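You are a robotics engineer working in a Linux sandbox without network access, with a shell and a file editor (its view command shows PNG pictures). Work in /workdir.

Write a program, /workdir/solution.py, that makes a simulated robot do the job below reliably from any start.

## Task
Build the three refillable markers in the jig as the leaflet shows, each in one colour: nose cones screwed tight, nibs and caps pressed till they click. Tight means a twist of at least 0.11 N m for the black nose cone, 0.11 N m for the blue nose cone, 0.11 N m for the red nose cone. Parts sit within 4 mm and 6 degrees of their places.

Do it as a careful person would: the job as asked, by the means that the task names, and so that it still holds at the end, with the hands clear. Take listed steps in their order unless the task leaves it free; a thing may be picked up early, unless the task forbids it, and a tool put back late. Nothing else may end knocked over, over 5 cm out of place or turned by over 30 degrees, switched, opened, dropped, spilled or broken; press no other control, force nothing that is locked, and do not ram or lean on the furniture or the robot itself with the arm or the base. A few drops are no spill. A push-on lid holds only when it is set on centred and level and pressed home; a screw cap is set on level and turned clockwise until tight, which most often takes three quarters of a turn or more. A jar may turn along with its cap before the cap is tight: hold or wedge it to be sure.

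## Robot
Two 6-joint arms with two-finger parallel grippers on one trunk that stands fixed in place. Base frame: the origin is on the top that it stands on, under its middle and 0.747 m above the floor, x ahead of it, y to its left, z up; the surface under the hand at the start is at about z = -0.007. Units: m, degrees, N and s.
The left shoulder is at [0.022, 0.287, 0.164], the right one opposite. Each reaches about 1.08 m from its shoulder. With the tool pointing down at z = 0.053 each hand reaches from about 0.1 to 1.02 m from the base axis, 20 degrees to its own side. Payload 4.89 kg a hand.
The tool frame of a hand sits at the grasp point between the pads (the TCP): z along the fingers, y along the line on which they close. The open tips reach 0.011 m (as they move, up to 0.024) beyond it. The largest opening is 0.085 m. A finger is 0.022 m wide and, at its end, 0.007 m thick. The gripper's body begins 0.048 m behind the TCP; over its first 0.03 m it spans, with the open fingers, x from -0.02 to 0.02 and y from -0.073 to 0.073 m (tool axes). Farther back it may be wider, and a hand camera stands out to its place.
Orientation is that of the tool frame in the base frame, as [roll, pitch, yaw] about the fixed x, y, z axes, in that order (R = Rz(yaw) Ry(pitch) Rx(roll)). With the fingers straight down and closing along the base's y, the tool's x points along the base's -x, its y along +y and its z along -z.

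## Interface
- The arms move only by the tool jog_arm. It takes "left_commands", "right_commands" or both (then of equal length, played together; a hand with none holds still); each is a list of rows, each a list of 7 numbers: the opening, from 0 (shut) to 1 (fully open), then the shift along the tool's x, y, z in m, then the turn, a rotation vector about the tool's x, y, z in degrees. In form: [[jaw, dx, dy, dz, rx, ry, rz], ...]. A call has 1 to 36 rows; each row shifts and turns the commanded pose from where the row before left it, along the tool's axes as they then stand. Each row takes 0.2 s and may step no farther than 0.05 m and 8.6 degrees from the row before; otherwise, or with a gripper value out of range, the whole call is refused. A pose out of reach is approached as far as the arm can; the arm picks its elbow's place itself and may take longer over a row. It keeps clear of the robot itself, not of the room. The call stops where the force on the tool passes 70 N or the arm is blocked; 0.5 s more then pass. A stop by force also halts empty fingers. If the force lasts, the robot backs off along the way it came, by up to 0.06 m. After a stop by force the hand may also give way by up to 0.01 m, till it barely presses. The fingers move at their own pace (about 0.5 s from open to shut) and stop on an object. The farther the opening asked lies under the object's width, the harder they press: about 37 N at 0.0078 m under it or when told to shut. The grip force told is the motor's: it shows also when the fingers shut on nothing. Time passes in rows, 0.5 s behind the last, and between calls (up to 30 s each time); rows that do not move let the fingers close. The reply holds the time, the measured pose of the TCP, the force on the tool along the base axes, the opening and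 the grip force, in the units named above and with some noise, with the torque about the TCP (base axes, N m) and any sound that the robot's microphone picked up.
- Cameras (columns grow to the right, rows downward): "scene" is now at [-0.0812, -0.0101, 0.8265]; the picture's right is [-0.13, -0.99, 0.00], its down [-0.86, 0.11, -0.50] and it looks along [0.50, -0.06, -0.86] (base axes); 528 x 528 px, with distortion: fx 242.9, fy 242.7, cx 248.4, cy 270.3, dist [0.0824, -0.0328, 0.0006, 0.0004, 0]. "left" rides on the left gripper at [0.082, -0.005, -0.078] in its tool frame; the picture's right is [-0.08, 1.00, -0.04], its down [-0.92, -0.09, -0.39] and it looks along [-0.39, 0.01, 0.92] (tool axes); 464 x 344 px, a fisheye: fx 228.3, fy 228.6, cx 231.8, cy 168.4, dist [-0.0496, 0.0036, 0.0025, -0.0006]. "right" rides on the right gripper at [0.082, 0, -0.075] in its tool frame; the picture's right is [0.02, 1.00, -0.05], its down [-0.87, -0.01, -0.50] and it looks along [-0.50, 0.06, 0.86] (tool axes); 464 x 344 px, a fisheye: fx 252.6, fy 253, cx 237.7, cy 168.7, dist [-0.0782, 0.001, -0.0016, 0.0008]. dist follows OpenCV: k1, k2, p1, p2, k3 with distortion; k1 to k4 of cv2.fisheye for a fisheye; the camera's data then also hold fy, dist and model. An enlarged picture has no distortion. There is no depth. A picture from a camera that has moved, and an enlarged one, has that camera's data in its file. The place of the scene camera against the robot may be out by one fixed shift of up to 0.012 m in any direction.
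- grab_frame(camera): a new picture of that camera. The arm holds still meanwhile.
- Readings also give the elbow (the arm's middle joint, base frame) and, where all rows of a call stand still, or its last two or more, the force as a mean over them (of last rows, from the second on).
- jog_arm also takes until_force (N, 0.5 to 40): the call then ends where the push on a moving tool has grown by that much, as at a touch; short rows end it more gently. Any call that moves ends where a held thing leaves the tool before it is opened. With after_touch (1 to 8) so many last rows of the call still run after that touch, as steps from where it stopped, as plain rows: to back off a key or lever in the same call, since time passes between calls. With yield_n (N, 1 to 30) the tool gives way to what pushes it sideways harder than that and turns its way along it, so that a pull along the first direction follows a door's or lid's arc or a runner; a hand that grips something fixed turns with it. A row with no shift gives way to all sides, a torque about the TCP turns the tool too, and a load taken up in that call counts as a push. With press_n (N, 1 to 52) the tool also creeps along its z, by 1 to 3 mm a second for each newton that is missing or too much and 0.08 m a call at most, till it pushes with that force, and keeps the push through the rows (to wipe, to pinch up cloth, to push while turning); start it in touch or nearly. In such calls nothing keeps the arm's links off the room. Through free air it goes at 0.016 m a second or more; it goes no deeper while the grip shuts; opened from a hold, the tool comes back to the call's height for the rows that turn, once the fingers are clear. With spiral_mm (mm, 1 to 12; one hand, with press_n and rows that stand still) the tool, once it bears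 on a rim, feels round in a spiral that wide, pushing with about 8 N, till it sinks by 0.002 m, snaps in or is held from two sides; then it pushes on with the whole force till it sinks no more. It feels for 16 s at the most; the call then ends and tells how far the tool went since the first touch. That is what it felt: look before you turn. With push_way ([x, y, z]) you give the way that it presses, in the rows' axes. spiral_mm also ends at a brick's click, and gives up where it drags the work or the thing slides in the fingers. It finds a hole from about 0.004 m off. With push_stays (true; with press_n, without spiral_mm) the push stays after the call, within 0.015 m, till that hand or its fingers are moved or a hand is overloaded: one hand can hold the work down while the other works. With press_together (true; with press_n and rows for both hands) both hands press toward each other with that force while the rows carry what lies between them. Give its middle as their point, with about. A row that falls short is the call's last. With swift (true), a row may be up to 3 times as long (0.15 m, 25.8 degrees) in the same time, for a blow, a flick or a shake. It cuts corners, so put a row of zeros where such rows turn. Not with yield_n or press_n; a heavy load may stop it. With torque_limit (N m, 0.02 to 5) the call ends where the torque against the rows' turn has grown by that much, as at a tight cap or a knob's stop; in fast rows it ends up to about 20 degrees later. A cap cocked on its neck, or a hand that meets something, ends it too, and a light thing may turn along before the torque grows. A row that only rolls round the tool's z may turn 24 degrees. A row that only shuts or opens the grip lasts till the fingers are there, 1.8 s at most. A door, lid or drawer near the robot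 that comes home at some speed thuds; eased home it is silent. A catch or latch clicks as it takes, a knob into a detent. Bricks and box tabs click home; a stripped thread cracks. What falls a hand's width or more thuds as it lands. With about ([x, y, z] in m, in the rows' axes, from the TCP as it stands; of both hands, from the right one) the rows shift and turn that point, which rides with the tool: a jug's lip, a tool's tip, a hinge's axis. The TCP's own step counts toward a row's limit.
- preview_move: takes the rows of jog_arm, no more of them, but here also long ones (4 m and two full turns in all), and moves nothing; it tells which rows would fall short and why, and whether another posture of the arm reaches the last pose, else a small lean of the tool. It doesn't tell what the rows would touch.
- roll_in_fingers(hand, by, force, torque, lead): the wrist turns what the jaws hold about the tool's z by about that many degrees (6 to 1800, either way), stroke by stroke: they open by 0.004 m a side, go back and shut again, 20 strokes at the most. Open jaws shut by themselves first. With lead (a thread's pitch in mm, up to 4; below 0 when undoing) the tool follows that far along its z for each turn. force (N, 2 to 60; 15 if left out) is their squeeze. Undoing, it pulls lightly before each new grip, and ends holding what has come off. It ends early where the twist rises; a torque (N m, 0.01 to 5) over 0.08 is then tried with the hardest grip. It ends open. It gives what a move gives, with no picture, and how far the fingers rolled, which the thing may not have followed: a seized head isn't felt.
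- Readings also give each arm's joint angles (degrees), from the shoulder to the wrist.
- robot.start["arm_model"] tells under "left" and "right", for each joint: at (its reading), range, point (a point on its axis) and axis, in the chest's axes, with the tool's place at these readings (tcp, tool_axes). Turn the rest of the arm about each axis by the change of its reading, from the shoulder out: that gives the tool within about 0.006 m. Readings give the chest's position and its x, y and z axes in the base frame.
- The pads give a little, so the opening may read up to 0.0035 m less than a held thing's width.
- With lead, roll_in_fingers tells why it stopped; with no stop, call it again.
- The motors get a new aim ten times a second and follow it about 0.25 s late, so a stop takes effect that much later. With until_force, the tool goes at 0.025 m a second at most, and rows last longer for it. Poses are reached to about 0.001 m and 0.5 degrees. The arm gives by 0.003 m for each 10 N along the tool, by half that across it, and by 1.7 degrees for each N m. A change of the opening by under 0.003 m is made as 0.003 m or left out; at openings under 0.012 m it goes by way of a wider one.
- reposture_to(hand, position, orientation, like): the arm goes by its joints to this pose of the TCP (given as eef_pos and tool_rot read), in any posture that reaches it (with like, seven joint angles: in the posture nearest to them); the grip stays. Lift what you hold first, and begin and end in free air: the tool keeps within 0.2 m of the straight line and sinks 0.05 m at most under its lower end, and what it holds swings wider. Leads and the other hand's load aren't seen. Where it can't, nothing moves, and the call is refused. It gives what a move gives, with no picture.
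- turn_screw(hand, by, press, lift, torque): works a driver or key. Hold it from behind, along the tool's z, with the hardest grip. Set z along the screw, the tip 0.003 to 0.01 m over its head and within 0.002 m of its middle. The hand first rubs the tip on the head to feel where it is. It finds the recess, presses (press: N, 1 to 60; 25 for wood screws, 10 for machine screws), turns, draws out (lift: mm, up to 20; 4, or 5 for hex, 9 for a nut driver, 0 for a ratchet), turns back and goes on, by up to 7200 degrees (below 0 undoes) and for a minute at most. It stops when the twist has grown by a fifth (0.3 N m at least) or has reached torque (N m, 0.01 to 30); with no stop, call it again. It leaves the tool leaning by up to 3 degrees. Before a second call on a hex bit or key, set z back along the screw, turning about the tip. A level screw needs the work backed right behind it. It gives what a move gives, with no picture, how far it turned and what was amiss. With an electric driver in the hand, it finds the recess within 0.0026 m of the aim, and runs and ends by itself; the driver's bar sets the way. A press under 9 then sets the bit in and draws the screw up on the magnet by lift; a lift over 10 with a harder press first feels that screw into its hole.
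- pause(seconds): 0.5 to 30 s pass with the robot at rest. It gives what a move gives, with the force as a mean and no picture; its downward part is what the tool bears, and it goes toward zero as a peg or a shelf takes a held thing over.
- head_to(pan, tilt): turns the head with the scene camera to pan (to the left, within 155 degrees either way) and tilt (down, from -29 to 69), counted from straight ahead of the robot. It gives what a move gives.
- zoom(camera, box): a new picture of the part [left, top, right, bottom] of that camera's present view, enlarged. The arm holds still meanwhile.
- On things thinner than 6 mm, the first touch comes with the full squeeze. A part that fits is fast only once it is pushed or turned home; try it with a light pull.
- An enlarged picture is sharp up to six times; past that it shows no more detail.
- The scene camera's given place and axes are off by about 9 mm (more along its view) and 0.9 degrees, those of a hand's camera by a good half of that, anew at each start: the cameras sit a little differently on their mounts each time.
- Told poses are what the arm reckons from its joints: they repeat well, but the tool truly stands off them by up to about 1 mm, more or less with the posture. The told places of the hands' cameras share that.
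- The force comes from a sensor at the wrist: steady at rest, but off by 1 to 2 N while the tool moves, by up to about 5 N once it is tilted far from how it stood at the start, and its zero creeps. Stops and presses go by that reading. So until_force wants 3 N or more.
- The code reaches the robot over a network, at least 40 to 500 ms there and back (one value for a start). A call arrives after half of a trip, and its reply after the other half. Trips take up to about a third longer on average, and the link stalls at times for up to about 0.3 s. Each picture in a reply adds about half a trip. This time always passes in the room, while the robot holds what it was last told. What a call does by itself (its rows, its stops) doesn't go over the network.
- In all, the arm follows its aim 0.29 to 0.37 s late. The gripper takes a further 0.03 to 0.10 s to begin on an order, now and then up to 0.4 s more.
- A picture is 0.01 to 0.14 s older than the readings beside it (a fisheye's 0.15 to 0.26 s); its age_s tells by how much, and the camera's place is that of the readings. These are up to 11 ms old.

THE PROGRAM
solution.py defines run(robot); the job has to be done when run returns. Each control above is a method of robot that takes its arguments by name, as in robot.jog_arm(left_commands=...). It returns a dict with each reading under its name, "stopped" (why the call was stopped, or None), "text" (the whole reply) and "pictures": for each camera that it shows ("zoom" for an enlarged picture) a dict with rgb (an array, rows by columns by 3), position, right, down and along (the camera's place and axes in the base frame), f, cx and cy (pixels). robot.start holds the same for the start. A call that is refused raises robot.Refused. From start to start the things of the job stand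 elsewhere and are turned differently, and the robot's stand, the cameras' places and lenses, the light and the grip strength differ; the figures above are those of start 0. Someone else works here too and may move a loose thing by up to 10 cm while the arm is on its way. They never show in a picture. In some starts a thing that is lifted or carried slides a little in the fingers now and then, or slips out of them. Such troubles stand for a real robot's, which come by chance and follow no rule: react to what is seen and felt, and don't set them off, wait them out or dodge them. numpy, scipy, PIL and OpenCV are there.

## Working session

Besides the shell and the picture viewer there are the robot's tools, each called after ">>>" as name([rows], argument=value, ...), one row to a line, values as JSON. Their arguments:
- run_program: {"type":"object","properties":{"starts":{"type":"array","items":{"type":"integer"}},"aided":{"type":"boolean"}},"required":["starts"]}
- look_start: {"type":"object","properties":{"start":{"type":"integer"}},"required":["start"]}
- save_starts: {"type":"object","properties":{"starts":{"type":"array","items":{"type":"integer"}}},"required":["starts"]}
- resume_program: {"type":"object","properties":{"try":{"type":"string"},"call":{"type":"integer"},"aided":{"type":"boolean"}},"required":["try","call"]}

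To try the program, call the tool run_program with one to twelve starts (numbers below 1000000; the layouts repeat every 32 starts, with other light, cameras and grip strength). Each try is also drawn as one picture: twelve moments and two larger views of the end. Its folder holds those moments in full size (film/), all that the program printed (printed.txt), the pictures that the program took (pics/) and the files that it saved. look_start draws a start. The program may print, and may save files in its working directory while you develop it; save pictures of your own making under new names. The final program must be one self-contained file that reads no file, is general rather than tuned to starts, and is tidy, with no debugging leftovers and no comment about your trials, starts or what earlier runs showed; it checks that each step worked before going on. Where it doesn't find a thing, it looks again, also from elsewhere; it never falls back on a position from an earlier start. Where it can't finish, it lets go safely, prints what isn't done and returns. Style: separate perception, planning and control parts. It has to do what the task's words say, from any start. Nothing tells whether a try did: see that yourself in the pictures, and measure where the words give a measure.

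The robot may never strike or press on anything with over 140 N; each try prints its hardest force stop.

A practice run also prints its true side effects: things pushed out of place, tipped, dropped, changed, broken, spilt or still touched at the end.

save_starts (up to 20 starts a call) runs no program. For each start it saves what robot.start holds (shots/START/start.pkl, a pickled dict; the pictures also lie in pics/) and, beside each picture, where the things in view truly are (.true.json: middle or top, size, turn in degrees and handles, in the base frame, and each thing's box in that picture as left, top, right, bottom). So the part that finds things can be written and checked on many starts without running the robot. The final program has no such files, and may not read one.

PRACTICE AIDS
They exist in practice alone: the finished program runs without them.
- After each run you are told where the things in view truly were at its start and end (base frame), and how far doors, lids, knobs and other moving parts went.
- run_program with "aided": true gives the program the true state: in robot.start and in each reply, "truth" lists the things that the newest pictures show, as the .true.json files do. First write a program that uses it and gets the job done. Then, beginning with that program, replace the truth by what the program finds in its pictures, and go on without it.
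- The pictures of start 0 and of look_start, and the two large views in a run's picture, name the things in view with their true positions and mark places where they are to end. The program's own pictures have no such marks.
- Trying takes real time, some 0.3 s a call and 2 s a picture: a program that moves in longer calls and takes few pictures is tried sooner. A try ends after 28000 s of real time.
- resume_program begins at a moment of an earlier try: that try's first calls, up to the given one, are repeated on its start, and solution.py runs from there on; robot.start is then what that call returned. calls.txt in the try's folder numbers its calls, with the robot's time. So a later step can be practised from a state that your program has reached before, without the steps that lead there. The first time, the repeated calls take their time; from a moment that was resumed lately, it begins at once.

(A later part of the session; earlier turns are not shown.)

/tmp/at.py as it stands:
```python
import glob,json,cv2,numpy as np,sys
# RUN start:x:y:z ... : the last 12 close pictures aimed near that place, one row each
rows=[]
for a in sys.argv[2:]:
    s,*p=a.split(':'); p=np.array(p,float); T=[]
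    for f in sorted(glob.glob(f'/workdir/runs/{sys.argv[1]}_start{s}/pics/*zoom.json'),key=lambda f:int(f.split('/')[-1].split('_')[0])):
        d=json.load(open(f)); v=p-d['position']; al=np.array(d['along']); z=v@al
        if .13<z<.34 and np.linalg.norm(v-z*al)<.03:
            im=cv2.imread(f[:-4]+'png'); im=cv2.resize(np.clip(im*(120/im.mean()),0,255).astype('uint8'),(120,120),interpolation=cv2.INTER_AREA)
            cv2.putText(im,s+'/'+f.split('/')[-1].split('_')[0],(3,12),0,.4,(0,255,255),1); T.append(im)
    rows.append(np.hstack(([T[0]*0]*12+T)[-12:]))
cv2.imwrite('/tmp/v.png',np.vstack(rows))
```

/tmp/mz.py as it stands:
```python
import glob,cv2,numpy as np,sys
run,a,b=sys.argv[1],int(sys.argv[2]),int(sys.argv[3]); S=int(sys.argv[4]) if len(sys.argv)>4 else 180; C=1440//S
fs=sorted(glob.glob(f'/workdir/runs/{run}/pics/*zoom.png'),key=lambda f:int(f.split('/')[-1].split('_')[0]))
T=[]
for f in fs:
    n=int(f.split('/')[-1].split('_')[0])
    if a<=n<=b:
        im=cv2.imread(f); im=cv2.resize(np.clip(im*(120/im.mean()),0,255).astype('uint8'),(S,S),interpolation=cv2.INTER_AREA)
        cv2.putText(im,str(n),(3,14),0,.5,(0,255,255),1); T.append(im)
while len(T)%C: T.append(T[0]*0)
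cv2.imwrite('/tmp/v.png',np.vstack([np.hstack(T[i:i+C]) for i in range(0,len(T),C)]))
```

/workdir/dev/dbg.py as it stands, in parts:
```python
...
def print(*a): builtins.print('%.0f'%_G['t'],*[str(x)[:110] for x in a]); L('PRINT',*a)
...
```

>>> run_program(starts=[184,185,186,187,188,189,190,191,195,197,200,202])

```text
start 184: the program ran to its end; ended at 1773 s after 841 calls; force stops 0; side effects: none; picture: runs/055_start184/film.png
truly, at the start (base frame, m): black barrel middle [0.226, 0.221, 0.019], turned 93.0 degrees; black ink cartridge middle [0.386, 0.102, 0.056], turned -56.0 degrees; blue barrel middle [0.233, 0.093, 0.019], turned 93.0 degrees; blue ink cartridge middle [0.382, 0.166, 0.056], turned -6.0 degrees; red barrel middle [0.229, 0.157, 0.019], turned 93.0 degrees; red ink cartridge middle [0.378, 0.23, 0.056], turned 6.0 degrees; black nose cone middle [0.389, -0.345, 0.013], turned 159.0 degrees; black felt nib middle [0.412, -0.179, 0.004], turned -119.0 degrees; black broad cap middle [0.219, -0.379, 0.013], turned -107.0 degrees; blue nose cone middle [0.308, -0.311, 0.013], turned -62.0 degrees; blue felt nib middle [0.46, -0.219, 0.004], turned -8.0 degrees; blue broad cap middle [0.378, -0.422, 0.013], turned -145.0 degrees; red nose cone middle [0.474, -0.276, 0.013], turned 75.0 degrees; red felt nib middle [0.301, -0.358, 0.004], turned -165.0 degrees; red broad cap middle [0.242, -0.318, 0.013], turned -170.0 degrees; refillable marker leaflet middle [0.591, 0.132, 0.123], turned -86.0 degrees
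truly, at the end (base frame, m): black barrel middle [0.349, -0.01, 0.056], turned -100.0 degrees; black ink cartridge middle [0.35, -0.01, 0.065], turned -87.0 degrees; blue barrel middle [0.354, -0.088, 0.056], turned 123.0 degrees; blue ink cartridge middle [0.354, -0.088, 0.065], turned -58.0 degrees; red barrel middle [0.358, -0.167, 0.056], turned 165.0 degrees; red ink cartridge middle [0.358, -0.168, 0.065], turned -38.0 degrees; black nose cone middle [0.349, -0.01, 0.115], turned -135.0 degrees; black felt nib middle [0.349, -0.01, 0.138], turned -27.0 degrees; black broad cap middle [0.349, -0.01, 0.143], turned 61.0 degrees; blue nose cone middle [0.354, -0.088, 0.115], turned -103.0 degrees; blue felt nib middle [0.354, -0.088, 0.138], turned 154.0 degrees; blue broad cap middle [0.354, -0.088, 0.143], turned -22.0 degrees; red nose cone middle [0.358, -0.167, 0.115], turned 159.0 degrees; red broad cap middle [0.358, -0.167, 0.143], turned -93.0 degrees
red nib: stopped in row 22 (left hand): the held thing left the tool; the commanded pose is now the measured one
All three markers are built.

start 185: the program ran to its end; ended at 1861 s after 767 calls; force stops 0; side effects: none; picture: runs/055_start185/film.png
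truly, at the start (base frame, m): black barrel middle [0.16, 0.231, 0.026], turned 101.0 degrees; black ink cartridge middle [0.32, 0.199, 0.063], turned -129.0 degrees; blue barrel middle [0.172, 0.17, 0.026], turned -79.0 degrees; blue ink cartridge middle [0.332, 0.137, 0.063], turned -31.0 degrees; red barrel middle [0.185, 0.108, 0.026], turned 101.0 degrees; red ink cartridge middle [0.308, 0.261, 0.063], turned -82.0 degrees; black nose cone middle [0.481, -0.253, 0.021], turned 163.0 degrees; black felt nib middle [0.237, -0.016, 0.011], turned -166.0 degrees; black broad cap middle [0.307, -0.393, 0.02], turned -6.0 degrees; blue nose cone middle [0.447, -0.462, 0.012], turned 126.0 degrees; blue felt nib middle [0.527, -0.404, 0.006], turned -75.0 degrees; blue broad cap middle [0.346, -0.202, 0.02], turned 78.0 degrees; red nose cone middle [0.495, -0.348, 0.021], turned 52.0 degrees; red felt nib middle [0.3, -0.319, 0.011], turned 160.0 degrees; red broad cap middle [0.429, -0.271, 0.02], turned 147.0 degrees; refillable marker leaflet middle [0.526, 0.196, 0.13], turned -79.0 degrees
truly, at the end (base frame, m): black barrel middle [0.313, 0.025, 0.063], turned -87.0 degrees; black ink cartridge middle [0.313, 0.025, 0.071], turned -172.0 degrees; blue barrel middle [0.328, -0.051, 0.063], turned 134.0 degrees; blue ink cartridge middle [0.328, -0.052, 0.071], turned -70.0 degrees; red barrel middle [0.343, -0.127, 0.063], turned -30.0 degrees; red ink cartridge middle [0.343, -0.128, 0.071], turned -151.0 degrees; black nose cone middle [0.313, 0.025, 0.121], turned -33.0 degrees; black felt nib middle [0.313, 0.025, 0.144], turned 68.0 degrees; black broad cap middle [0.313, 0.025, 0.148], turned 94.0 degrees; blue nose cone middle [0.328, -0.051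, 0.121], turned 164.0 degrees; blue felt nib middle [0.328, -0.051, 0.144], turned -15.0 degrees; blue broad cap middle [0.328, -0.051, 0.148], turned -174.0 degrees; red nose cone middle [0.343, -0.127, 0.121], turned -134.0 degrees; red felt nib middle [0.343, -0.127, 0.144], turned 13.0 degrees; red broad cap middle [0.343, -0.127, 0.148], turned 63.0 degrees
red cap: the red cap is no longer where it was
All three markers are built.

start 186: the program ran to its end; ended at 1943 s after 753 calls; force stops 0; side effects: none; picture: runs/055_start186/film.png
truly, at the start (base frame, m): black barrel middle [0.259, 0.338, 0.019], turned 95.0 degrees; black ink cartridge middle [0.417, 0.288, 0.056], turned -17.0 degrees; blue barrel middle [0.265, 0.274, 0.019], turned 95.0 degrees; blue ink cartridge middle [0.423, 0.224, 0.056], turned -97.0 degrees; red barrel middle [0.271, 0.21, 0.019], turned 95.0 degrees; red ink cartridge middle [0.411, 0.352, 0.056], turned 11.0 degrees; black nose cone middle [0.22, 0.168, 0.014], turned 1.0 degrees; black felt nib middle [0.582, -0.193, -0.005], turned 16.0 degrees; black broad cap middle [0.323, -0.005, 0.013], turned -112.0 degrees; blue nose cone middle [0.323, 0.057, 0.014], turned -114.0 degrees; blue felt nib middle [0.415, -0.181, 0.004], turned 5.0 degrees; blue broad cap middle [0.477, 0.129, 0.013], turned -125.0 degrees; red nose cone middle [0.317, -0.315, 0.014], turned -168.0 degrees; red felt nib middle [0.468, -0.075, 0.004], turned 21.0 degrees; red broad cap middle [0.315, -0.191, 0.013], turned 121.0 degrees; refillable marker leaflet middle [0.632, 0.204, 0.123], turned -84.0 degrees
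truly, at the end (base frame, m): black barrel middle [0.391, 0.112, 0.056], turned -87.0 degrees; black ink cartridge middle [0.391, 0.111, 0.065], turned -62.0 degrees; blue barrel middle [0.398, 0.033, 0.056], turned 167.0 degrees; blue ink cartridge middle [0.398, 0.033, 0.065], turned -138.0 degrees; red barrel middle [0.405, -0.045, 0.056], turned 162.0 degrees; red ink cartridge middle [0.406, -0.045, 0.065], turned -57.0 degrees; black nose cone middle [0.391, 0.112, 0.116], turned 63.0 degrees; black felt nib middle [0.391, 0.112, 0.139], turned 45.0 degrees; black broad cap middle [0.391, 0.112, 0.143], turned 64.0 degrees; blue nose cone middle [0.398, 0.033, 0.116], turned -141.0 degrees; blue felt nib middle [0.398, 0.033, 0.139], turned 34.0 degrees; blue broad cap middle [0.398, 0.033, 0.143], turned -149.0 degrees; red nose cone middle [0.405, -0.045, 0.116], turned 6.0 degrees; red felt nib middle [0.405, -0.045, 0.139], turned 176.0 degrees; red broad cap middle [0.405, -0.045, 0.143], turned 18.0 degrees
black cap: the black cap is no longer where it was
All three markers are built.

start 187: the program ran to its end; ended at 1721 s after 789 calls; force stops 0; side effects: none; picture: runs/055_start187/film.png
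truly, at the start (base frame, m): black barrel middle [0.222, 0.199, 0.019], turned -90.0 degrees; black ink cartridge middle [0.373, 0.323, 0.055], turned -161.0 degrees; blue barrel middle [0.223, 0.324, 0.019], turned 90.0 degrees; blue ink cartridge middle [0.372, 0.26, 0.055], turned 138.0 degrees; red barrel middle [0.223, 0.262, 0.019], turned -90.0 degrees; red ink cartridge middle [0.372, 0.198, 0.055], turned -138.0 degrees; black nose cone middle [0.245, -0.024, 0.014], turned -80.0 degrees; black felt nib middle [0.356, 0.161, 0.004], turned -37.0 degrees; black broad cap middle [0.264, -0.446, 0.005], turned -75.0 degrees; blue nose cone middle [0.24, 0.038, 0.014], turned 51.0 degrees; blue felt nib middle [0.134, -0.169, -0.005], turned 142.0 degrees; blue broad cap middle [0.255, -0.118, 0.013], turned 73.0 degrees; red nose cone middle [0.383, -0.243, 0.014], turned -127.0 degrees; red felt nib middle [0.249, -0.299, 0.004], turned -42.0 degrees; red broad cap middle [0.451, -0.057, 0.013], turned 55.0 degrees; refillable marker leaflet middle [0.573, 0.225, 0.123], turned -90.0 degrees
truly, at the end (base frame, m): black barrel middle [0.33, 0.093, 0.055], turned -107.0 degrees; black ink cartridge middle [0.33, 0.093, 0.064], turned 143.0 degrees; blue barrel middle [0.329, 0.016, 0.055], turned -179.0 degrees; blue ink cartridge middle [0.329, 0.015, 0.064], turned 85.0 degrees; red barrel middle [0.328, -0.062, 0.055], turned 121.0 degrees; red ink cartridge middle [0.329, -0.062, 0.064], turned 172.0 degrees; black nose cone middle [0.33, 0.093, 0.113], turned -143.0 degrees; black broad cap middle [0.33, 0.093, 0.14], turned 2.0 degrees; blue nose cone middle [0.329, 0.016, 0.113], turned -22.0 degrees; blue broad cap middle [0.329, 0.016,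 0.14], turned -34.0 degrees; red nose cone middle [0.328, -0.062, 0.113], turned 114.0 degrees; red broad cap middle [0.328, -0.062, 0.14], turned -35.0 degrees
All three markers are built.

start 188: the program ran to its end; ended at 1780 s after 760 calls; force stops 0; side effects: none; picture: runs/055_start188/film.png
truly, at the start (base frame, m): black barrel middle [0.192, 0.193, 0.02], turned 89.0 degrees; black ink cartridge middle [0.341, 0.251, 0.055], turned -178.0 degrees; blue barrel middle [0.194, 0.254, 0.02], turned 89.0 degrees; blue ink cartridge middle [0.339, 0.189, 0.055], turned 81.0 degrees; red barrel middle [0.195, 0.316, 0.02], turned 90.0 degrees; red ink cartridge middle [0.342, 0.313, 0.055], turned -57.0 degrees; black nose cone middle [0.222, -0.217, 0.014], turned -32.0 degrees; black felt nib middle [0.369, -0.249, 0.005], turned 77.0 degrees; black broad cap middle [0.212, -0.001, 0.014], turned 68.0 degrees; blue nose cone middle [0.434, -0.05, 0.008], turned -31.0 degrees; blue felt nib middle [0.193, -0.272, 0.005], turned 57.0 degrees; blue broad cap middle [0.427, -0.367, 0.005], turned -122.0 degrees; red nose cone middle [0.366, -0.149, 0.014], turned -108.0 degrees; red felt nib middle [0.213, -0.044, 0.005], turned -43.0 degrees; red broad cap middle [0.404, 0.16, 0.014], turned 74.0 degrees; refillable marker leaflet middle [0.546, 0.201, 0.124], turned -91.0 degrees
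truly, at the end (base frame, m): black barrel middle [0.295, 0.086, 0.055], turned -107.0 degrees; black ink cartridge middle [0.296, 0.085, 0.064], turned 135.0 degrees; blue barrel middle [0.294, 0.01, 0.055], turned 169.0 degrees; blue ink cartridge middle [0.294, 0.01, 0.064], turned 35.0 degrees; red barrel middle [0.292, -0.066, 0.055], turned 122.0 degrees; red ink cartridge middle [0.292, -0.067, 0.064], turned -132.0 degrees; black nose cone middle [0.295, 0.086, 0.113], turned -9.0 degrees; black felt nib middle [0.295, 0.086, 0.135], turned 35.0 degrees; black broad cap middle [0.295, 0.086, 0.139], turned -6.0 degrees; blue nose cone middle [0.294, 0.01, 0.113], turned 87.0 degrees; blue felt nib middle [0.294, 0.01, 0.135], turned -13.0 degrees; blue broad cap middle [0.294, 0.01, 0.139], turned -9.0 degrees; red nose cone middle [0.292, -0.066, 0.113], turned -133.0 degrees; red felt nib middle [0.292, -0.066, 0.135], turned -34.0 degrees; red broad cap middle [0.292, -0.066, 0.139], turned 123.0 degrees
All three markers are built.

start 189: the program ran to its end; ended at 1424 s after 650 calls; force stops 0; side effects: none; picture: runs/055_start189/film.png
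truly, at the start (base frame, m): black barrel middle [0.275, 0.299, 0.019], turned 90.0 degrees; black ink cartridge middle [0.422, 0.3, 0.055], turned -139.0 degrees; blue barrel middle [0.275, 0.237, 0.019], turned 90.0 degrees; blue ink cartridge middle [0.422, 0.238, 0.055], turned 67.0 degrees; red barrel middle [0.275, 0.36, 0.019], turned 90.0 degrees; red ink cartridge middle [0.421, 0.361, 0.055], turned 32.0 degrees; black nose cone middle [0.268, -0.322, 0.006], turned 48.0 degrees; black felt nib middle [0.209, -0.18, 0.005], turned 150.0 degrees; black broad cap middle [0.504, 0.034, 0.014], turned 3.0 degrees; blue nose cone middle [0.453, -0.157, 0.014], turned 142.0 degrees; blue felt nib middle [0.294, -0.066, 0.005], turned 45.0 degrees; blue broad cap middle [0.399, -0.136, 0.014], turned 46.0 degrees; red nose cone middle [0.345, -0.343, 0.006], turned 66.0 degrees; red felt nib middle [0.301, -0.26, 0.005], turned -44.0 degrees; red broad cap middle [0.308, -0.177, 0.014], turned 127.0 degrees; refillable marker leaflet middle [0.623, 0.266, 0.124], turned -90.0 degrees
truly, at the end (base frame, m): black barrel middle [0.381, 0.134, 0.055], turned -86.0 degrees; black ink cartridge middle [0.382, 0.134, 0.063], turned 179.0 degrees; blue barrel middle [0.382, 0.058, 0.055], turned 158.0 degrees; blue ink cartridge middle [0.382, 0.058, 0.063], turned 17.0 degrees; red barrel middle [0.382, -0.017, 0.055], turned -18.0 degrees; red ink cartridge middle [0.382, -0.018, 0.063], turned -31.0 degrees; black nose cone middle [0.381, 0.134, 0.112], turned -169.0 degrees; black felt nib middle [0.381, 0.134, 0.134], turned -49.0 degrees; black broad cap middle [0.381, 0.134, 0.138], turned 107.0 degrees; blue nose cone middle [0.382, 0.058, 0.112],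 turned -169.0 degrees; blue felt nib middle [0.382, 0.058, 0.134], turned -6.0 degrees; blue broad cap middle [0.382, 0.058, 0.138], turned -35.0 degrees; red nose cone middle [0.382, -0.017, 0.112], turned 171.0 degrees; red felt nib middle [0.382, -0.017, 0.134], turned -45.0 degrees; red broad cap middle [0.382, -0.017, 0.138], turned -74.0 degrees
All three markers are built.

start 190: the program ran to its end; ended at 1873 s after 801 calls; force stops 1, the hardest at 70 N; side effects: none; picture: runs/055_start190/film.png
truly, at the start (base frame, m): black barrel middle [0.17, 0.146, 0.027], turned 96.0 degrees; black ink cartridge middle [0.314, 0.224, 0.064], turned -31.0 degrees; blue barrel middle [0.164, 0.209, 0.027], turned 96.0 degrees; blue ink cartridge middle [0.308, 0.287, 0.064], turned -110.0 degrees; red barrel middle [0.158, 0.272, 0.027], turned -85.0 degrees; red ink cartridge middle [0.32, 0.161, 0.064], turned 77.0 degrees; black nose cone middle [0.187, -0.398, 0.022], turned -16.0 degrees; black felt nib middle [0.259, -0.328, 0.012], turned 24.0 degrees; black broad cap middle [0.217, -0.163, 0.021], turned 101.0 degrees; blue nose cone middle [0.236, -0.247, 0.022], turned -129.0 degrees; blue felt nib middle [0.138, -0.215, 0.012], turned -4.0 degrees; blue broad cap middle [0.416, -0.057, 0.021], turned 11.0 degrees; red nose cone middle [0.35, -0.182, 0.022], turned 135.0 degrees; red felt nib middle [0.323, -0.346, 0.012], turned 9.0 degrees; red broad cap middle [0.474, -0.375, 0.018], turned 23.0 degrees; refillable marker leaflet middle [0.529, 0.197, 0.131], turned -84.0 degrees
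truly, at the end (base frame, m): black barrel middle [0.289, 0.05, 0.064], turned -122.0 degrees; black ink cartridge middle [0.289, 0.049, 0.073], turned -79.0 degrees; blue barrel middle [0.297, -0.027, 0.064], turned 174.0 degrees; blue ink cartridge middle [0.297, -0.027, 0.073], turned 177.0 degrees; red barrel middle [0.305, -0.105, 0.064], turned 95.0 degrees; red ink cartridge middle [0.305, -0.105, 0.073], turned 33.0 degrees; black nose cone middle [0.289, 0.05, 0.122], turned -179.0 degrees; black felt nib middle [0.289, 0.05, 0.145], turned 84.0 degrees; black broad cap middle [0.289, 0.05, 0.149], turned -24.0 degrees; blue nose cone middle [0.297, -0.027, 0.122], turned 11.0 degrees; blue felt nib middle [0.297, -0.027, 0.145], turned -6.0 degrees; blue broad cap middle [0.297, -0.027, 0.149], turned 45.0 degrees; red nose cone middle [0.305, -0.105, 0.122], turned -6.0 degrees; red felt nib middle [0.305, -0.105, 0.145], turned -66.0 degrees; red broad cap middle [0.305, -0.105, 0.149], turned -177.0 degrees
black cone: the fingers met something on their way down
red nib: stopped in row 3 (right hand): the held thing left the tool; the commanded pose is now the measured one
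red nib: stopped in row 2 (right hand): the force on the tool passed its limit at 70 N (the readings are from after the stop); the commanded pose is now the measured one
All three markers are built.

start 191: the program ran to its end; ended at 1877 s after 828 calls; force stops 0; side effects: none; picture: runs/055_start191/film.png
truly, at the start (base frame, m): black barrel middle [0.152, 0.169, 0.027], turned 99.0 degrees; black ink cartridge middle [0.301, 0.192, 0.064], turned -149.0 degrees; blue barrel middle [0.133, 0.293, 0.027], turned 99.0 degrees; blue ink cartridge middle [0.281, 0.317, 0.064], turned -103.0 degrees; red barrel middle [0.143, 0.231, 0.027], turned 99.0 degrees; red ink cartridge middle [0.291, 0.255, 0.064], turned 38.0 degrees; black nose cone middle [0.269, -0.363, 0.022], turned 119.0 degrees; black felt nib middle [0.188, -0.376, 0.012], turned -24.0 degrees; black broad cap middle [0.343, -0.354, 0.021], turned 159.0 degrees; blue nose cone middle [0.377, -0.085, 0.022], turned 161.0 degrees; blue felt nib middle [0.195, -0.258, 0.012], turned -5.0 degrees; blue broad cap middle [0.356, -0.202, 0.021], turned -172.0 degrees; red nose cone middle [0.467, -0.305, 0.022], turned 96.0 degrees; red felt nib middle [0.18, -0.191, 0.012], turned -49.0 degrees; red broad cap middle [0.384, 0.152, 0.021], turned 149.0 degrees; refillable marker leaflet middle [0.508, 0.241, 0.131], turned -81.0 degrees
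truly, at the end (base frame, m): black barrel middle [0.277, 0.081, 0.064], turned -111.0 degrees; black ink cartridge middle [0.278, 0.081, 0.073], turned 168.0 degrees; blue barrel middle [0.29, 0.004, 0.064], turned 145.0 degrees; blue ink cartridge middle [0.29, 0.004, 0.073], turned -167.0 degrees; red barrel middle [0.302, -0.072, 0.064], turned 162.0 degrees; red ink cartridge middle [0.302, -0.073, 0.073], turned -22.0 degrees; black nose cone middle [0.277, 0.081, 0.122], turned -83.0 degrees; black felt nib middle [0.277, 0.081, 0.145], turned 74.0 degrees; black broad cap middle [0.277, 0.081, 0.149], turned 26.0 degrees; blue nose cone middle [0.29, 0.004, 0.122], turned -110.0 degrees; blue felt nib middle [0.29, 0.004, 0.145], turned 9.0 degrees; blue broad cap middle [0.29, 0.004, 0.149], turned -172.0 degrees; red nose cone middle [0.302, -0.072, 0.122], turned -108.0 degrees; red felt nib middle [0.302, -0.072, 0.145], turned -16.0 degrees; red broad cap middle [0.302, -0.072, 0.149], turned -2.0 degrees
All three markers are built.

start 195: the program ran to its end; ended at 1627 s after 755 calls; force stops 0; side effects: none; picture: runs/055_start195/film.png
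truly, at the start (base frame, m): black barrel middle [0.263, 0.299, 0.025], turned -92.0 degrees; black ink cartridge middle [0.413, 0.231, 0.062], turned 53.0 degrees; blue barrel middle [0.259, 0.171, 0.025], turned 88.0 degrees; blue ink cartridge middle [0.412, 0.167, 0.062], turned 95.0 degrees; red barrel middle [0.261, 0.235, 0.025], turned -92.0 degrees; red ink cartridge middle [0.415, 0.295, 0.062], turned 163.0 degrees; black nose cone middle [0.271, -0.106, 0.02], turned 76.0 degrees; black felt nib middle [0.192, -0.216, 0.01], turned 84.0 degrees; black broad cap middle [0.435, 0.132, 0.019], turned -173.0 degrees; blue nose cone middle [0.201, -0.322, 0.02], turned 38.0 degrees; blue felt nib middle [0.477, -0.078, 0.01], turned -175.0 degrees; blue broad cap middle [0.471, -0.225, 0.019], turned 153.0 degrees; red nose cone middle [0.271, -0.328, 0.02], turned 109.0 degrees; red felt nib middle [0.229, -0.209, 0.01], turned -175.0 degrees; red broad cap middle [0.269, -0.033, 0.019], turned 45.0 degrees; refillable marker leaflet middle [0.623, 0.175, 0.129], turned -92.0 degrees
truly, at the end (base frame, m): black barrel middle [0.367, 0.061, 0.062], turned -110.0 degrees; black ink cartridge middle [0.367, 0.061, 0.071], turned 10.0 degrees; blue barrel middle [0.364, -0.018, 0.062], turned 158.0 degrees; blue ink cartridge middle [0.364, -0.018, 0.071], turned 54.0 degrees; red barrel middle [0.363, -0.096, 0.062], turned 117.0 degrees; red ink cartridge middle [0.363, -0.097, 0.071], turned 98.0 degrees; black nose cone middle [0.367, 0.061, 0.121], turned 67.0 degrees; black broad cap middle [0.367, 0.061, 0.149], turned 113.0 degrees; blue nose cone middle [0.364, -0.018, 0.121], turned -38.0 degrees; blue felt nib middle [0.364, -0.018, 0.144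], turned -158.0 degrees; blue broad cap middle [0.364, -0.018, 0.149], turned -5.0 degrees; red nose cone middle [0.363, -0.096, 0.121], turned -14.0 degrees; red broad cap middle [0.363, -0.096, 0.149], turned -76.0 degrees
All three markers are built.

start 197: the program ran to its end; ended at 1480 s after 670 calls; force stops 0; side effects: none; picture: runs/055_start197/film.png
truly, at the start (base frame, m): black barrel middle [0.252, 0.224, 0.019], turned 90.0 degrees; black ink cartridge middle [0.401, 0.223, 0.055], turned 76.0 degrees; blue barrel middle [0.252, 0.286, 0.019], turned -90.0 degrees; blue ink cartridge middle [0.401, 0.285, 0.055], turned 113.0 degrees; red barrel middle [0.251, 0.161, 0.019], turned -90.0 degrees; red ink cartridge middle [0.4, 0.16, 0.055], turned -121.0 degrees; black nose cone middle [0.22, -0.376, 0.013], turned 155.0 degrees; black felt nib middle [0.22, 0.105, 0.004], turned -111.0 degrees; black broad cap middle [0.438, -0.09, 0.013], turned 153.0 degrees; blue nose cone middle [0.281, -0.07, 0.013], turned -34.0 degrees; blue felt nib middle [0.437, -0.324, 0.004], turned -176.0 degrees; blue broad cap middle [0.269, -0.314, 0.013], turned -178.0 degrees; red nose cone middle [0.19, -0.215, 0.013], turned -175.0 degrees; red felt nib middle [0.408, -0.151, 0.004], turned 82.0 degrees; red broad cap middle [0.586, -0.253, 0.004], turned -3.0 degrees; refillable marker leaflet middle [0.608, 0.187, 0.123], turned -88.0 degrees
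truly, at the end (base frame, m): black barrel middle [0.358, 0.055, 0.055], turned 61.0 degrees; black ink cartridge middle [0.358, 0.055, 0.064], turned 46.0 degrees; blue barrel middle [0.358, -0.022, 0.055], turned 123.0 degrees; blue ink cartridge middle [0.358, -0.023, 0.064], turned 56.0 degrees; red barrel middle [0.357, -0.099, 0.055], turned 114.0 degrees; red ink cartridge middle [0.358, -0.098, 0.064], turned -153.0 degrees; black nose cone middle [0.358, 0.055, 0.113], turned -125.0 degrees; black felt nib middle [0.358, 0.055, 0.135], turned -41.0 degrees; black broad cap middle [0.358, 0.055, 0.139], turned 48.0 degrees; blue nose cone middle [0.358, -0.022, 0.113], turned 168.0 degrees; blue felt nib middle [0.358, -0.022, 0.135], turned -30.0 degrees; blue broad cap middle [0.358, -0.022, 0.139], turned -24.0 degrees; red nose cone middle [0.357, -0.099, 0.113], turned 156.0 degrees; red felt nib middle [0.357, -0.099, 0.135], turned 5.0 degrees; red broad cap middle [0.357, -0.099, 0.139], turned 40.0 degrees
All three markers are built.

start 200: the program ran to its end; ended at 1553 s after 727 calls; force stops 0; side effects: none; picture: runs/055_start200/film.png
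truly, at the start (base frame, m): black barrel middle [0.278, 0.224, 0.022], turned 89.0 degrees; black ink cartridge middle [0.43, 0.158, 0.059], turned -114.0 degrees; blue barrel middle [0.277, 0.16, 0.022], turned -91.0 degrees; blue ink cartridge middle [0.429, 0.094, 0.059], turned 157.0 degrees; red barrel middle [0.276, 0.096, 0.022], turned -91.0 degrees; red ink cartridge middle [0.431, 0.223, 0.059], turned 126.0 degrees; black nose cone middle [0.454, -0.265, 0.017], turned -52.0 degrees; black felt nib middle [0.315, -0.459, 0.007], turned 14.0 degrees; black broad cap middle [0.419, -0.387, 0.016], turned -32.0 degrees; blue nose cone middle [0.269, -0.458, 0.017], turned -146.0 degrees; blue felt nib middle [0.324, -0.321, 0.007], turned -3.0 degrees; blue broad cap middle [0.629, -0.28, 0.007], turned 15.0 degrees; red nose cone middle [0.206, -0.353, 0.017], turned 3.0 degrees; red felt nib middle [0.385, -0.358, 0.007], turned -10.0 degrees; red broad cap middle [0.257, -0.32, 0.016], turned 39.0 degrees; refillable marker leaflet middle [0.64, 0.104, 0.126], turned -91.0 degrees
truly, at the end (base frame, m): black barrel middle [0.385, -0.013, 0.059], turned -101.0 degrees; black ink cartridge middle [0.385, -0.013, 0.068], turned -156.0 degrees; blue barrel middle [0.384, -0.092, 0.059], turned 117.0 degrees; blue ink cartridge middle [0.385, -0.093, 0.068], turned 128.0 degrees; red barrel middle [0.383, -0.172, 0.059], turned 124.0 degrees; red ink cartridge middle [0.383, -0.172, 0.068], turned 81.0 degrees; black nose cone middle [0.385, -0.013, 0.119], turned -7.0 degrees; black felt nib middle [0.385, -0.013, 0.141], turned 52.0 degrees; black broad cap middle [0.385, -0.013, 0.146], turned 55.0 degrees; blue nose cone middle [0.384, -0.092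, 0.119], turned -20.0 degrees; blue felt nib middle [0.384, -0.092, 0.141], turned -6.0 degrees; blue broad cap middle [0.384, -0.092, 0.146], turned 73.0 degrees; red nose cone middle [0.383, -0.172, 0.119], turned -79.0 degrees; red felt nib middle [0.383, -0.172, 0.141], turned 5.0 degrees; red broad cap middle [0.383, -0.172, 0.146], turned 8.0 degrees
All three markers are built.

start 202: the program ran to its end; ended at 1879 s after 830 calls; force stops 0; side effects: none; picture: runs/055_start202/film.png
truly, at the start (base frame, m): black barrel middle [0.272, 0.104, 0.024], turned 84.0 degrees; black ink cartridge middle [0.436, 0.217, 0.061], turned 49.0 degrees; blue barrel middle [0.284, 0.232, 0.024], turned -96.0 degrees; blue ink cartridge middle [0.424, 0.089, 0.061], turned 137.0 degrees; red barrel middle [0.278, 0.168, 0.024], turned -96.0 degrees; red ink cartridge middle [0.43, 0.153, 0.061], turned -133.0 degrees; black nose cone middle [0.262, -0.166, 0.019], turned 115.0 degrees; black felt nib middle [0.177, -0.45, 0.009], turned 3.0 degrees; black broad cap middle [0.269, -0.284, 0.018], turned 1.0 degrees; blue nose cone middle [0.462, -0.104, 0.019], turned 162.0 degrees; blue felt nib middle [0.464, -0.416, 0.009], turned -7.0 degrees; blue broad cap middle [0.323, -0.444, 0.018], turned -178.0 degrees; red nose cone middle [0.41, -0.365, 0.019], turned 28.0 degrees; red felt nib middle [0.432, -0.164, 0.009], turned 5.0 degrees; red broad cap middle [0.167, -0.314, 0.018], turned 87.0 degrees; refillable marker leaflet middle [0.635, 0.081, 0.128], turned -96.0 degrees
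truly, at the end (base frame, m): black barrel middle [0.371, -0.014, 0.061], turned -121.0 degrees; black ink cartridge middle [0.371, -0.014, 0.07], turned 4.0 degrees; blue barrel middle [0.363, -0.093, 0.061], turned 110.0 degrees; blue ink cartridge middle [0.364, -0.093, 0.07], turned 101.0 degrees; red barrel middle [0.356, -0.171, 0.061], turned 130.0 degrees; red ink cartridge middle [0.356, -0.172, 0.07], turned -175.0 degrees; black nose cone middle [0.371, -0.014, 0.12], turned -115.0 degrees; black broad cap middle [0.371, -0.014, 0.148], turned 101.0 degrees; blue nose cone middle [0.363, -0.093, 0.12], turned -123.0 degrees; blue felt nib middle [0.363, -0.093, 0.143], turned -16.0 degrees; blue broad cap middle [0.363, -0.093, 0.148], turned -34.0 degrees; red nose cone middle [0.356, -0.171, 0.12], turned 161.0 degrees; red felt nib middle [0.356, -0.171, 0.143], turned -10.0 degrees; red broad cap middle [0.356, -0.171, 0.148], turned 24.0 degrees
blue cone: the blue cone is no longer where it was
black nib: the black nib is no longer where it was
black nib: the fingers met something on their way down
black cap: stopped in row 4 (right hand): the held thing left the tool; the commanded pose is now the measured one
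All three markers are built.
```

```bash
cd /workdir && export OMP_NUM_THREADS=1 && timeout 500 python3 /tmp/at.py 055 184:.358:-.167:.122 187:.33:.093:.12 187:.329:.016:.12 187:.328:-.062:.12 195:.367:.061:.128 195:.363:-.096:.128 202:.371:-.014:.127 && python3 -c "
import cv2; im=cv2.imread('/tmp/v.png'); cv2.imwrite('/tmp/v.png',im[:,-720:])"; python3 - <<'E'
import glob,json,numpy as np
o=[]
for f in sorted(glob.glob('/workdir/runs/055_start190/pics/*.json'),key=lambda f:int(f.split('/')[-1].split('_')[0])):
    n=f.split('/')[-1][:-5]
    if 585<int(n.split('_')[0])<700: o.append(n.replace('_zoom',''))
print(*o)
E
```

```text
587 589 598 600 602 611 612 627 629 631 633 635 652 654 656 663 664 680 682 684 685 687 689 691 698
```

View /tmp/v.png

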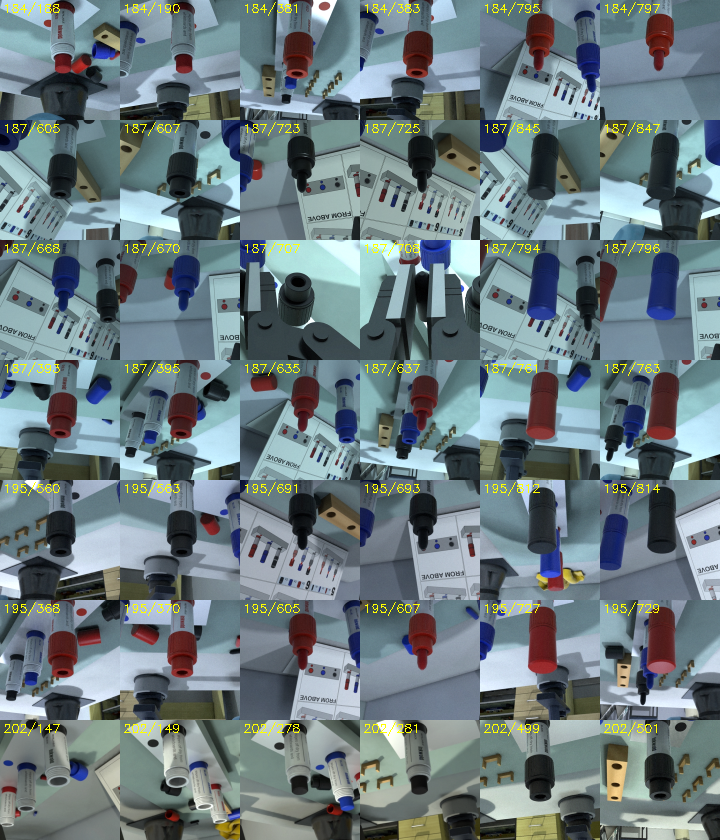

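```bash
cd /workdir && export OMP_NUM_THREADS=1 && timeout 300 python3 /tmp/at.py 055 202:.371:-.014:.15 && cp /tmp/v.png /tmp/v1.png && python3 /tmp/mz.py 055_start190 684 735 240 && python3 -c "
import cv2,numpy as np; cv2.imwrite('/tmp/v.png',np.vstack([cv2.imread('/tmp/v1.png'),cv2.imread('/tmp/v.png')]))"; awk '$1>=590 && $1<650' runs/055_start190/calls.txt | awk '{printf "%s:%s:%s ", $1,$2,substr($4,1,1)}'
```

```text
590:1372.4:j 591:1373.7:j 592:1374.9:j 593:1379.5:j 594:1380.9:j 595:1382.2:j 596:1384.1:j 597:1384.3:z 598:1388.9:j 599:1389.1:z 600:1395.7:j 601:1395.9:z 602:1397.3:j 603:1400.6:j 604:1402.0:j 605:1403.7:j 606:1412.0:j 607:1413.1:j 608:1413.3:z 609:1413.7:z 610:1415.7:j 611:1417.0:j 612:1418.3:j 613:1421.1:j 614:1422.9:j 615:1424.4:j 616:1426.0:j 617:1430.8:j 618:1432.0:j 619:1433.3:j 620:1438.3:j 621:1439.7:j 622:1440.9:j 623:1443.4:j 624:1443.6:z 625:1447.4:j 626:1447.6:z 627:1451.8:j 628:1452.1:z 629:1452.4:z 630:1456.3:j 631:1456.5:z 632:1465.0:j 633:1465.2:z 634:1479.4:j 635:1479.6:z 636:1481.1:j 637:1484.3:j 638:1485.6:j 639:1486.9:j 640:1488.5:j 641:1493.0:j 642:1493.2:z 643:1497.2:j 644:1497.4:z 645:1497.7:z 646:1500.7:j 647:1500.9:z 648:1501.2:z 649:1505.9:j 
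```

View /tmp/v.png

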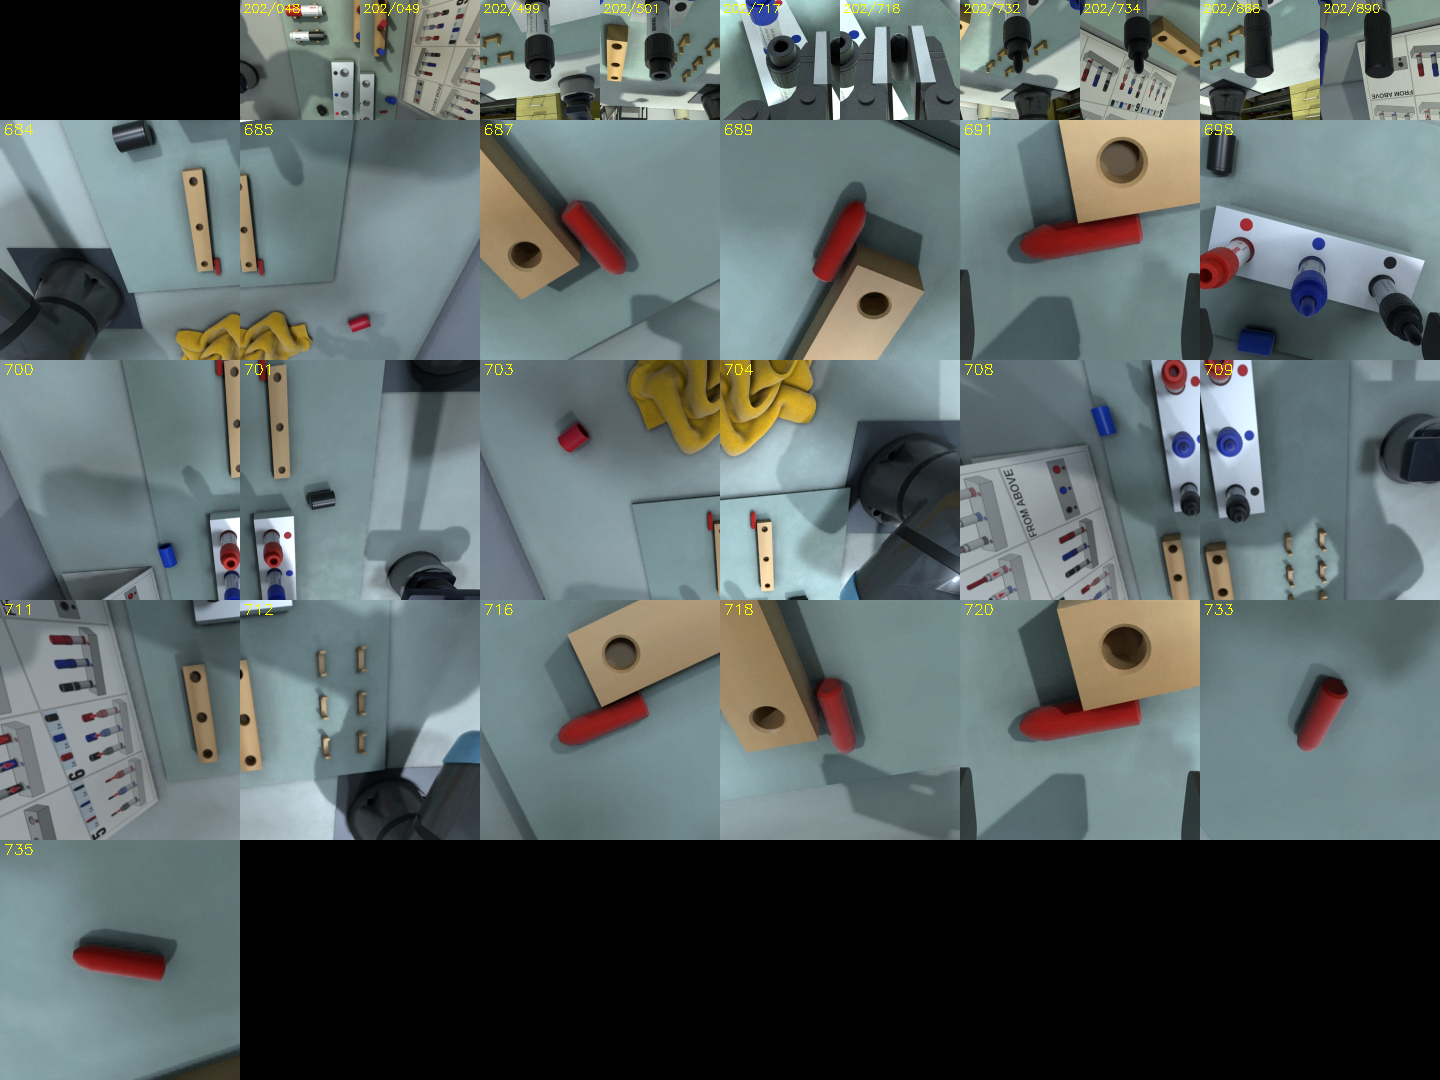

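```bash
cd /workdir && cmp solution.py runs/055_start202/solution.py && cmp solution.py runs/054_start172/solution.py && echo "final file is the tested one"; grep -nE "open\(|truth|pickle|start [0-9]|TODO|debug" solution.py; grep -n "print(" solution.py; head -6 solution.py
```

```text
final file is the tested one
1919:            print(f"{what}: {trouble}")
1930:        print("Not done: " + ", ".join(missing) if missing else "All three markers are built.")
2215:        print(f"Giving up: {trouble}")
"""Builds three refillable markers in their jig, in the order of the leaflet:
barrels, ink cartridges, nose cones (screwed tight), nibs and caps (pressed till they click).

Parts of this file: geometry and models, perception, planning, control, and the job itself.
Lengths are in metres and angles in degrees, in the robot's base frame unless said otherwise.
"""
```

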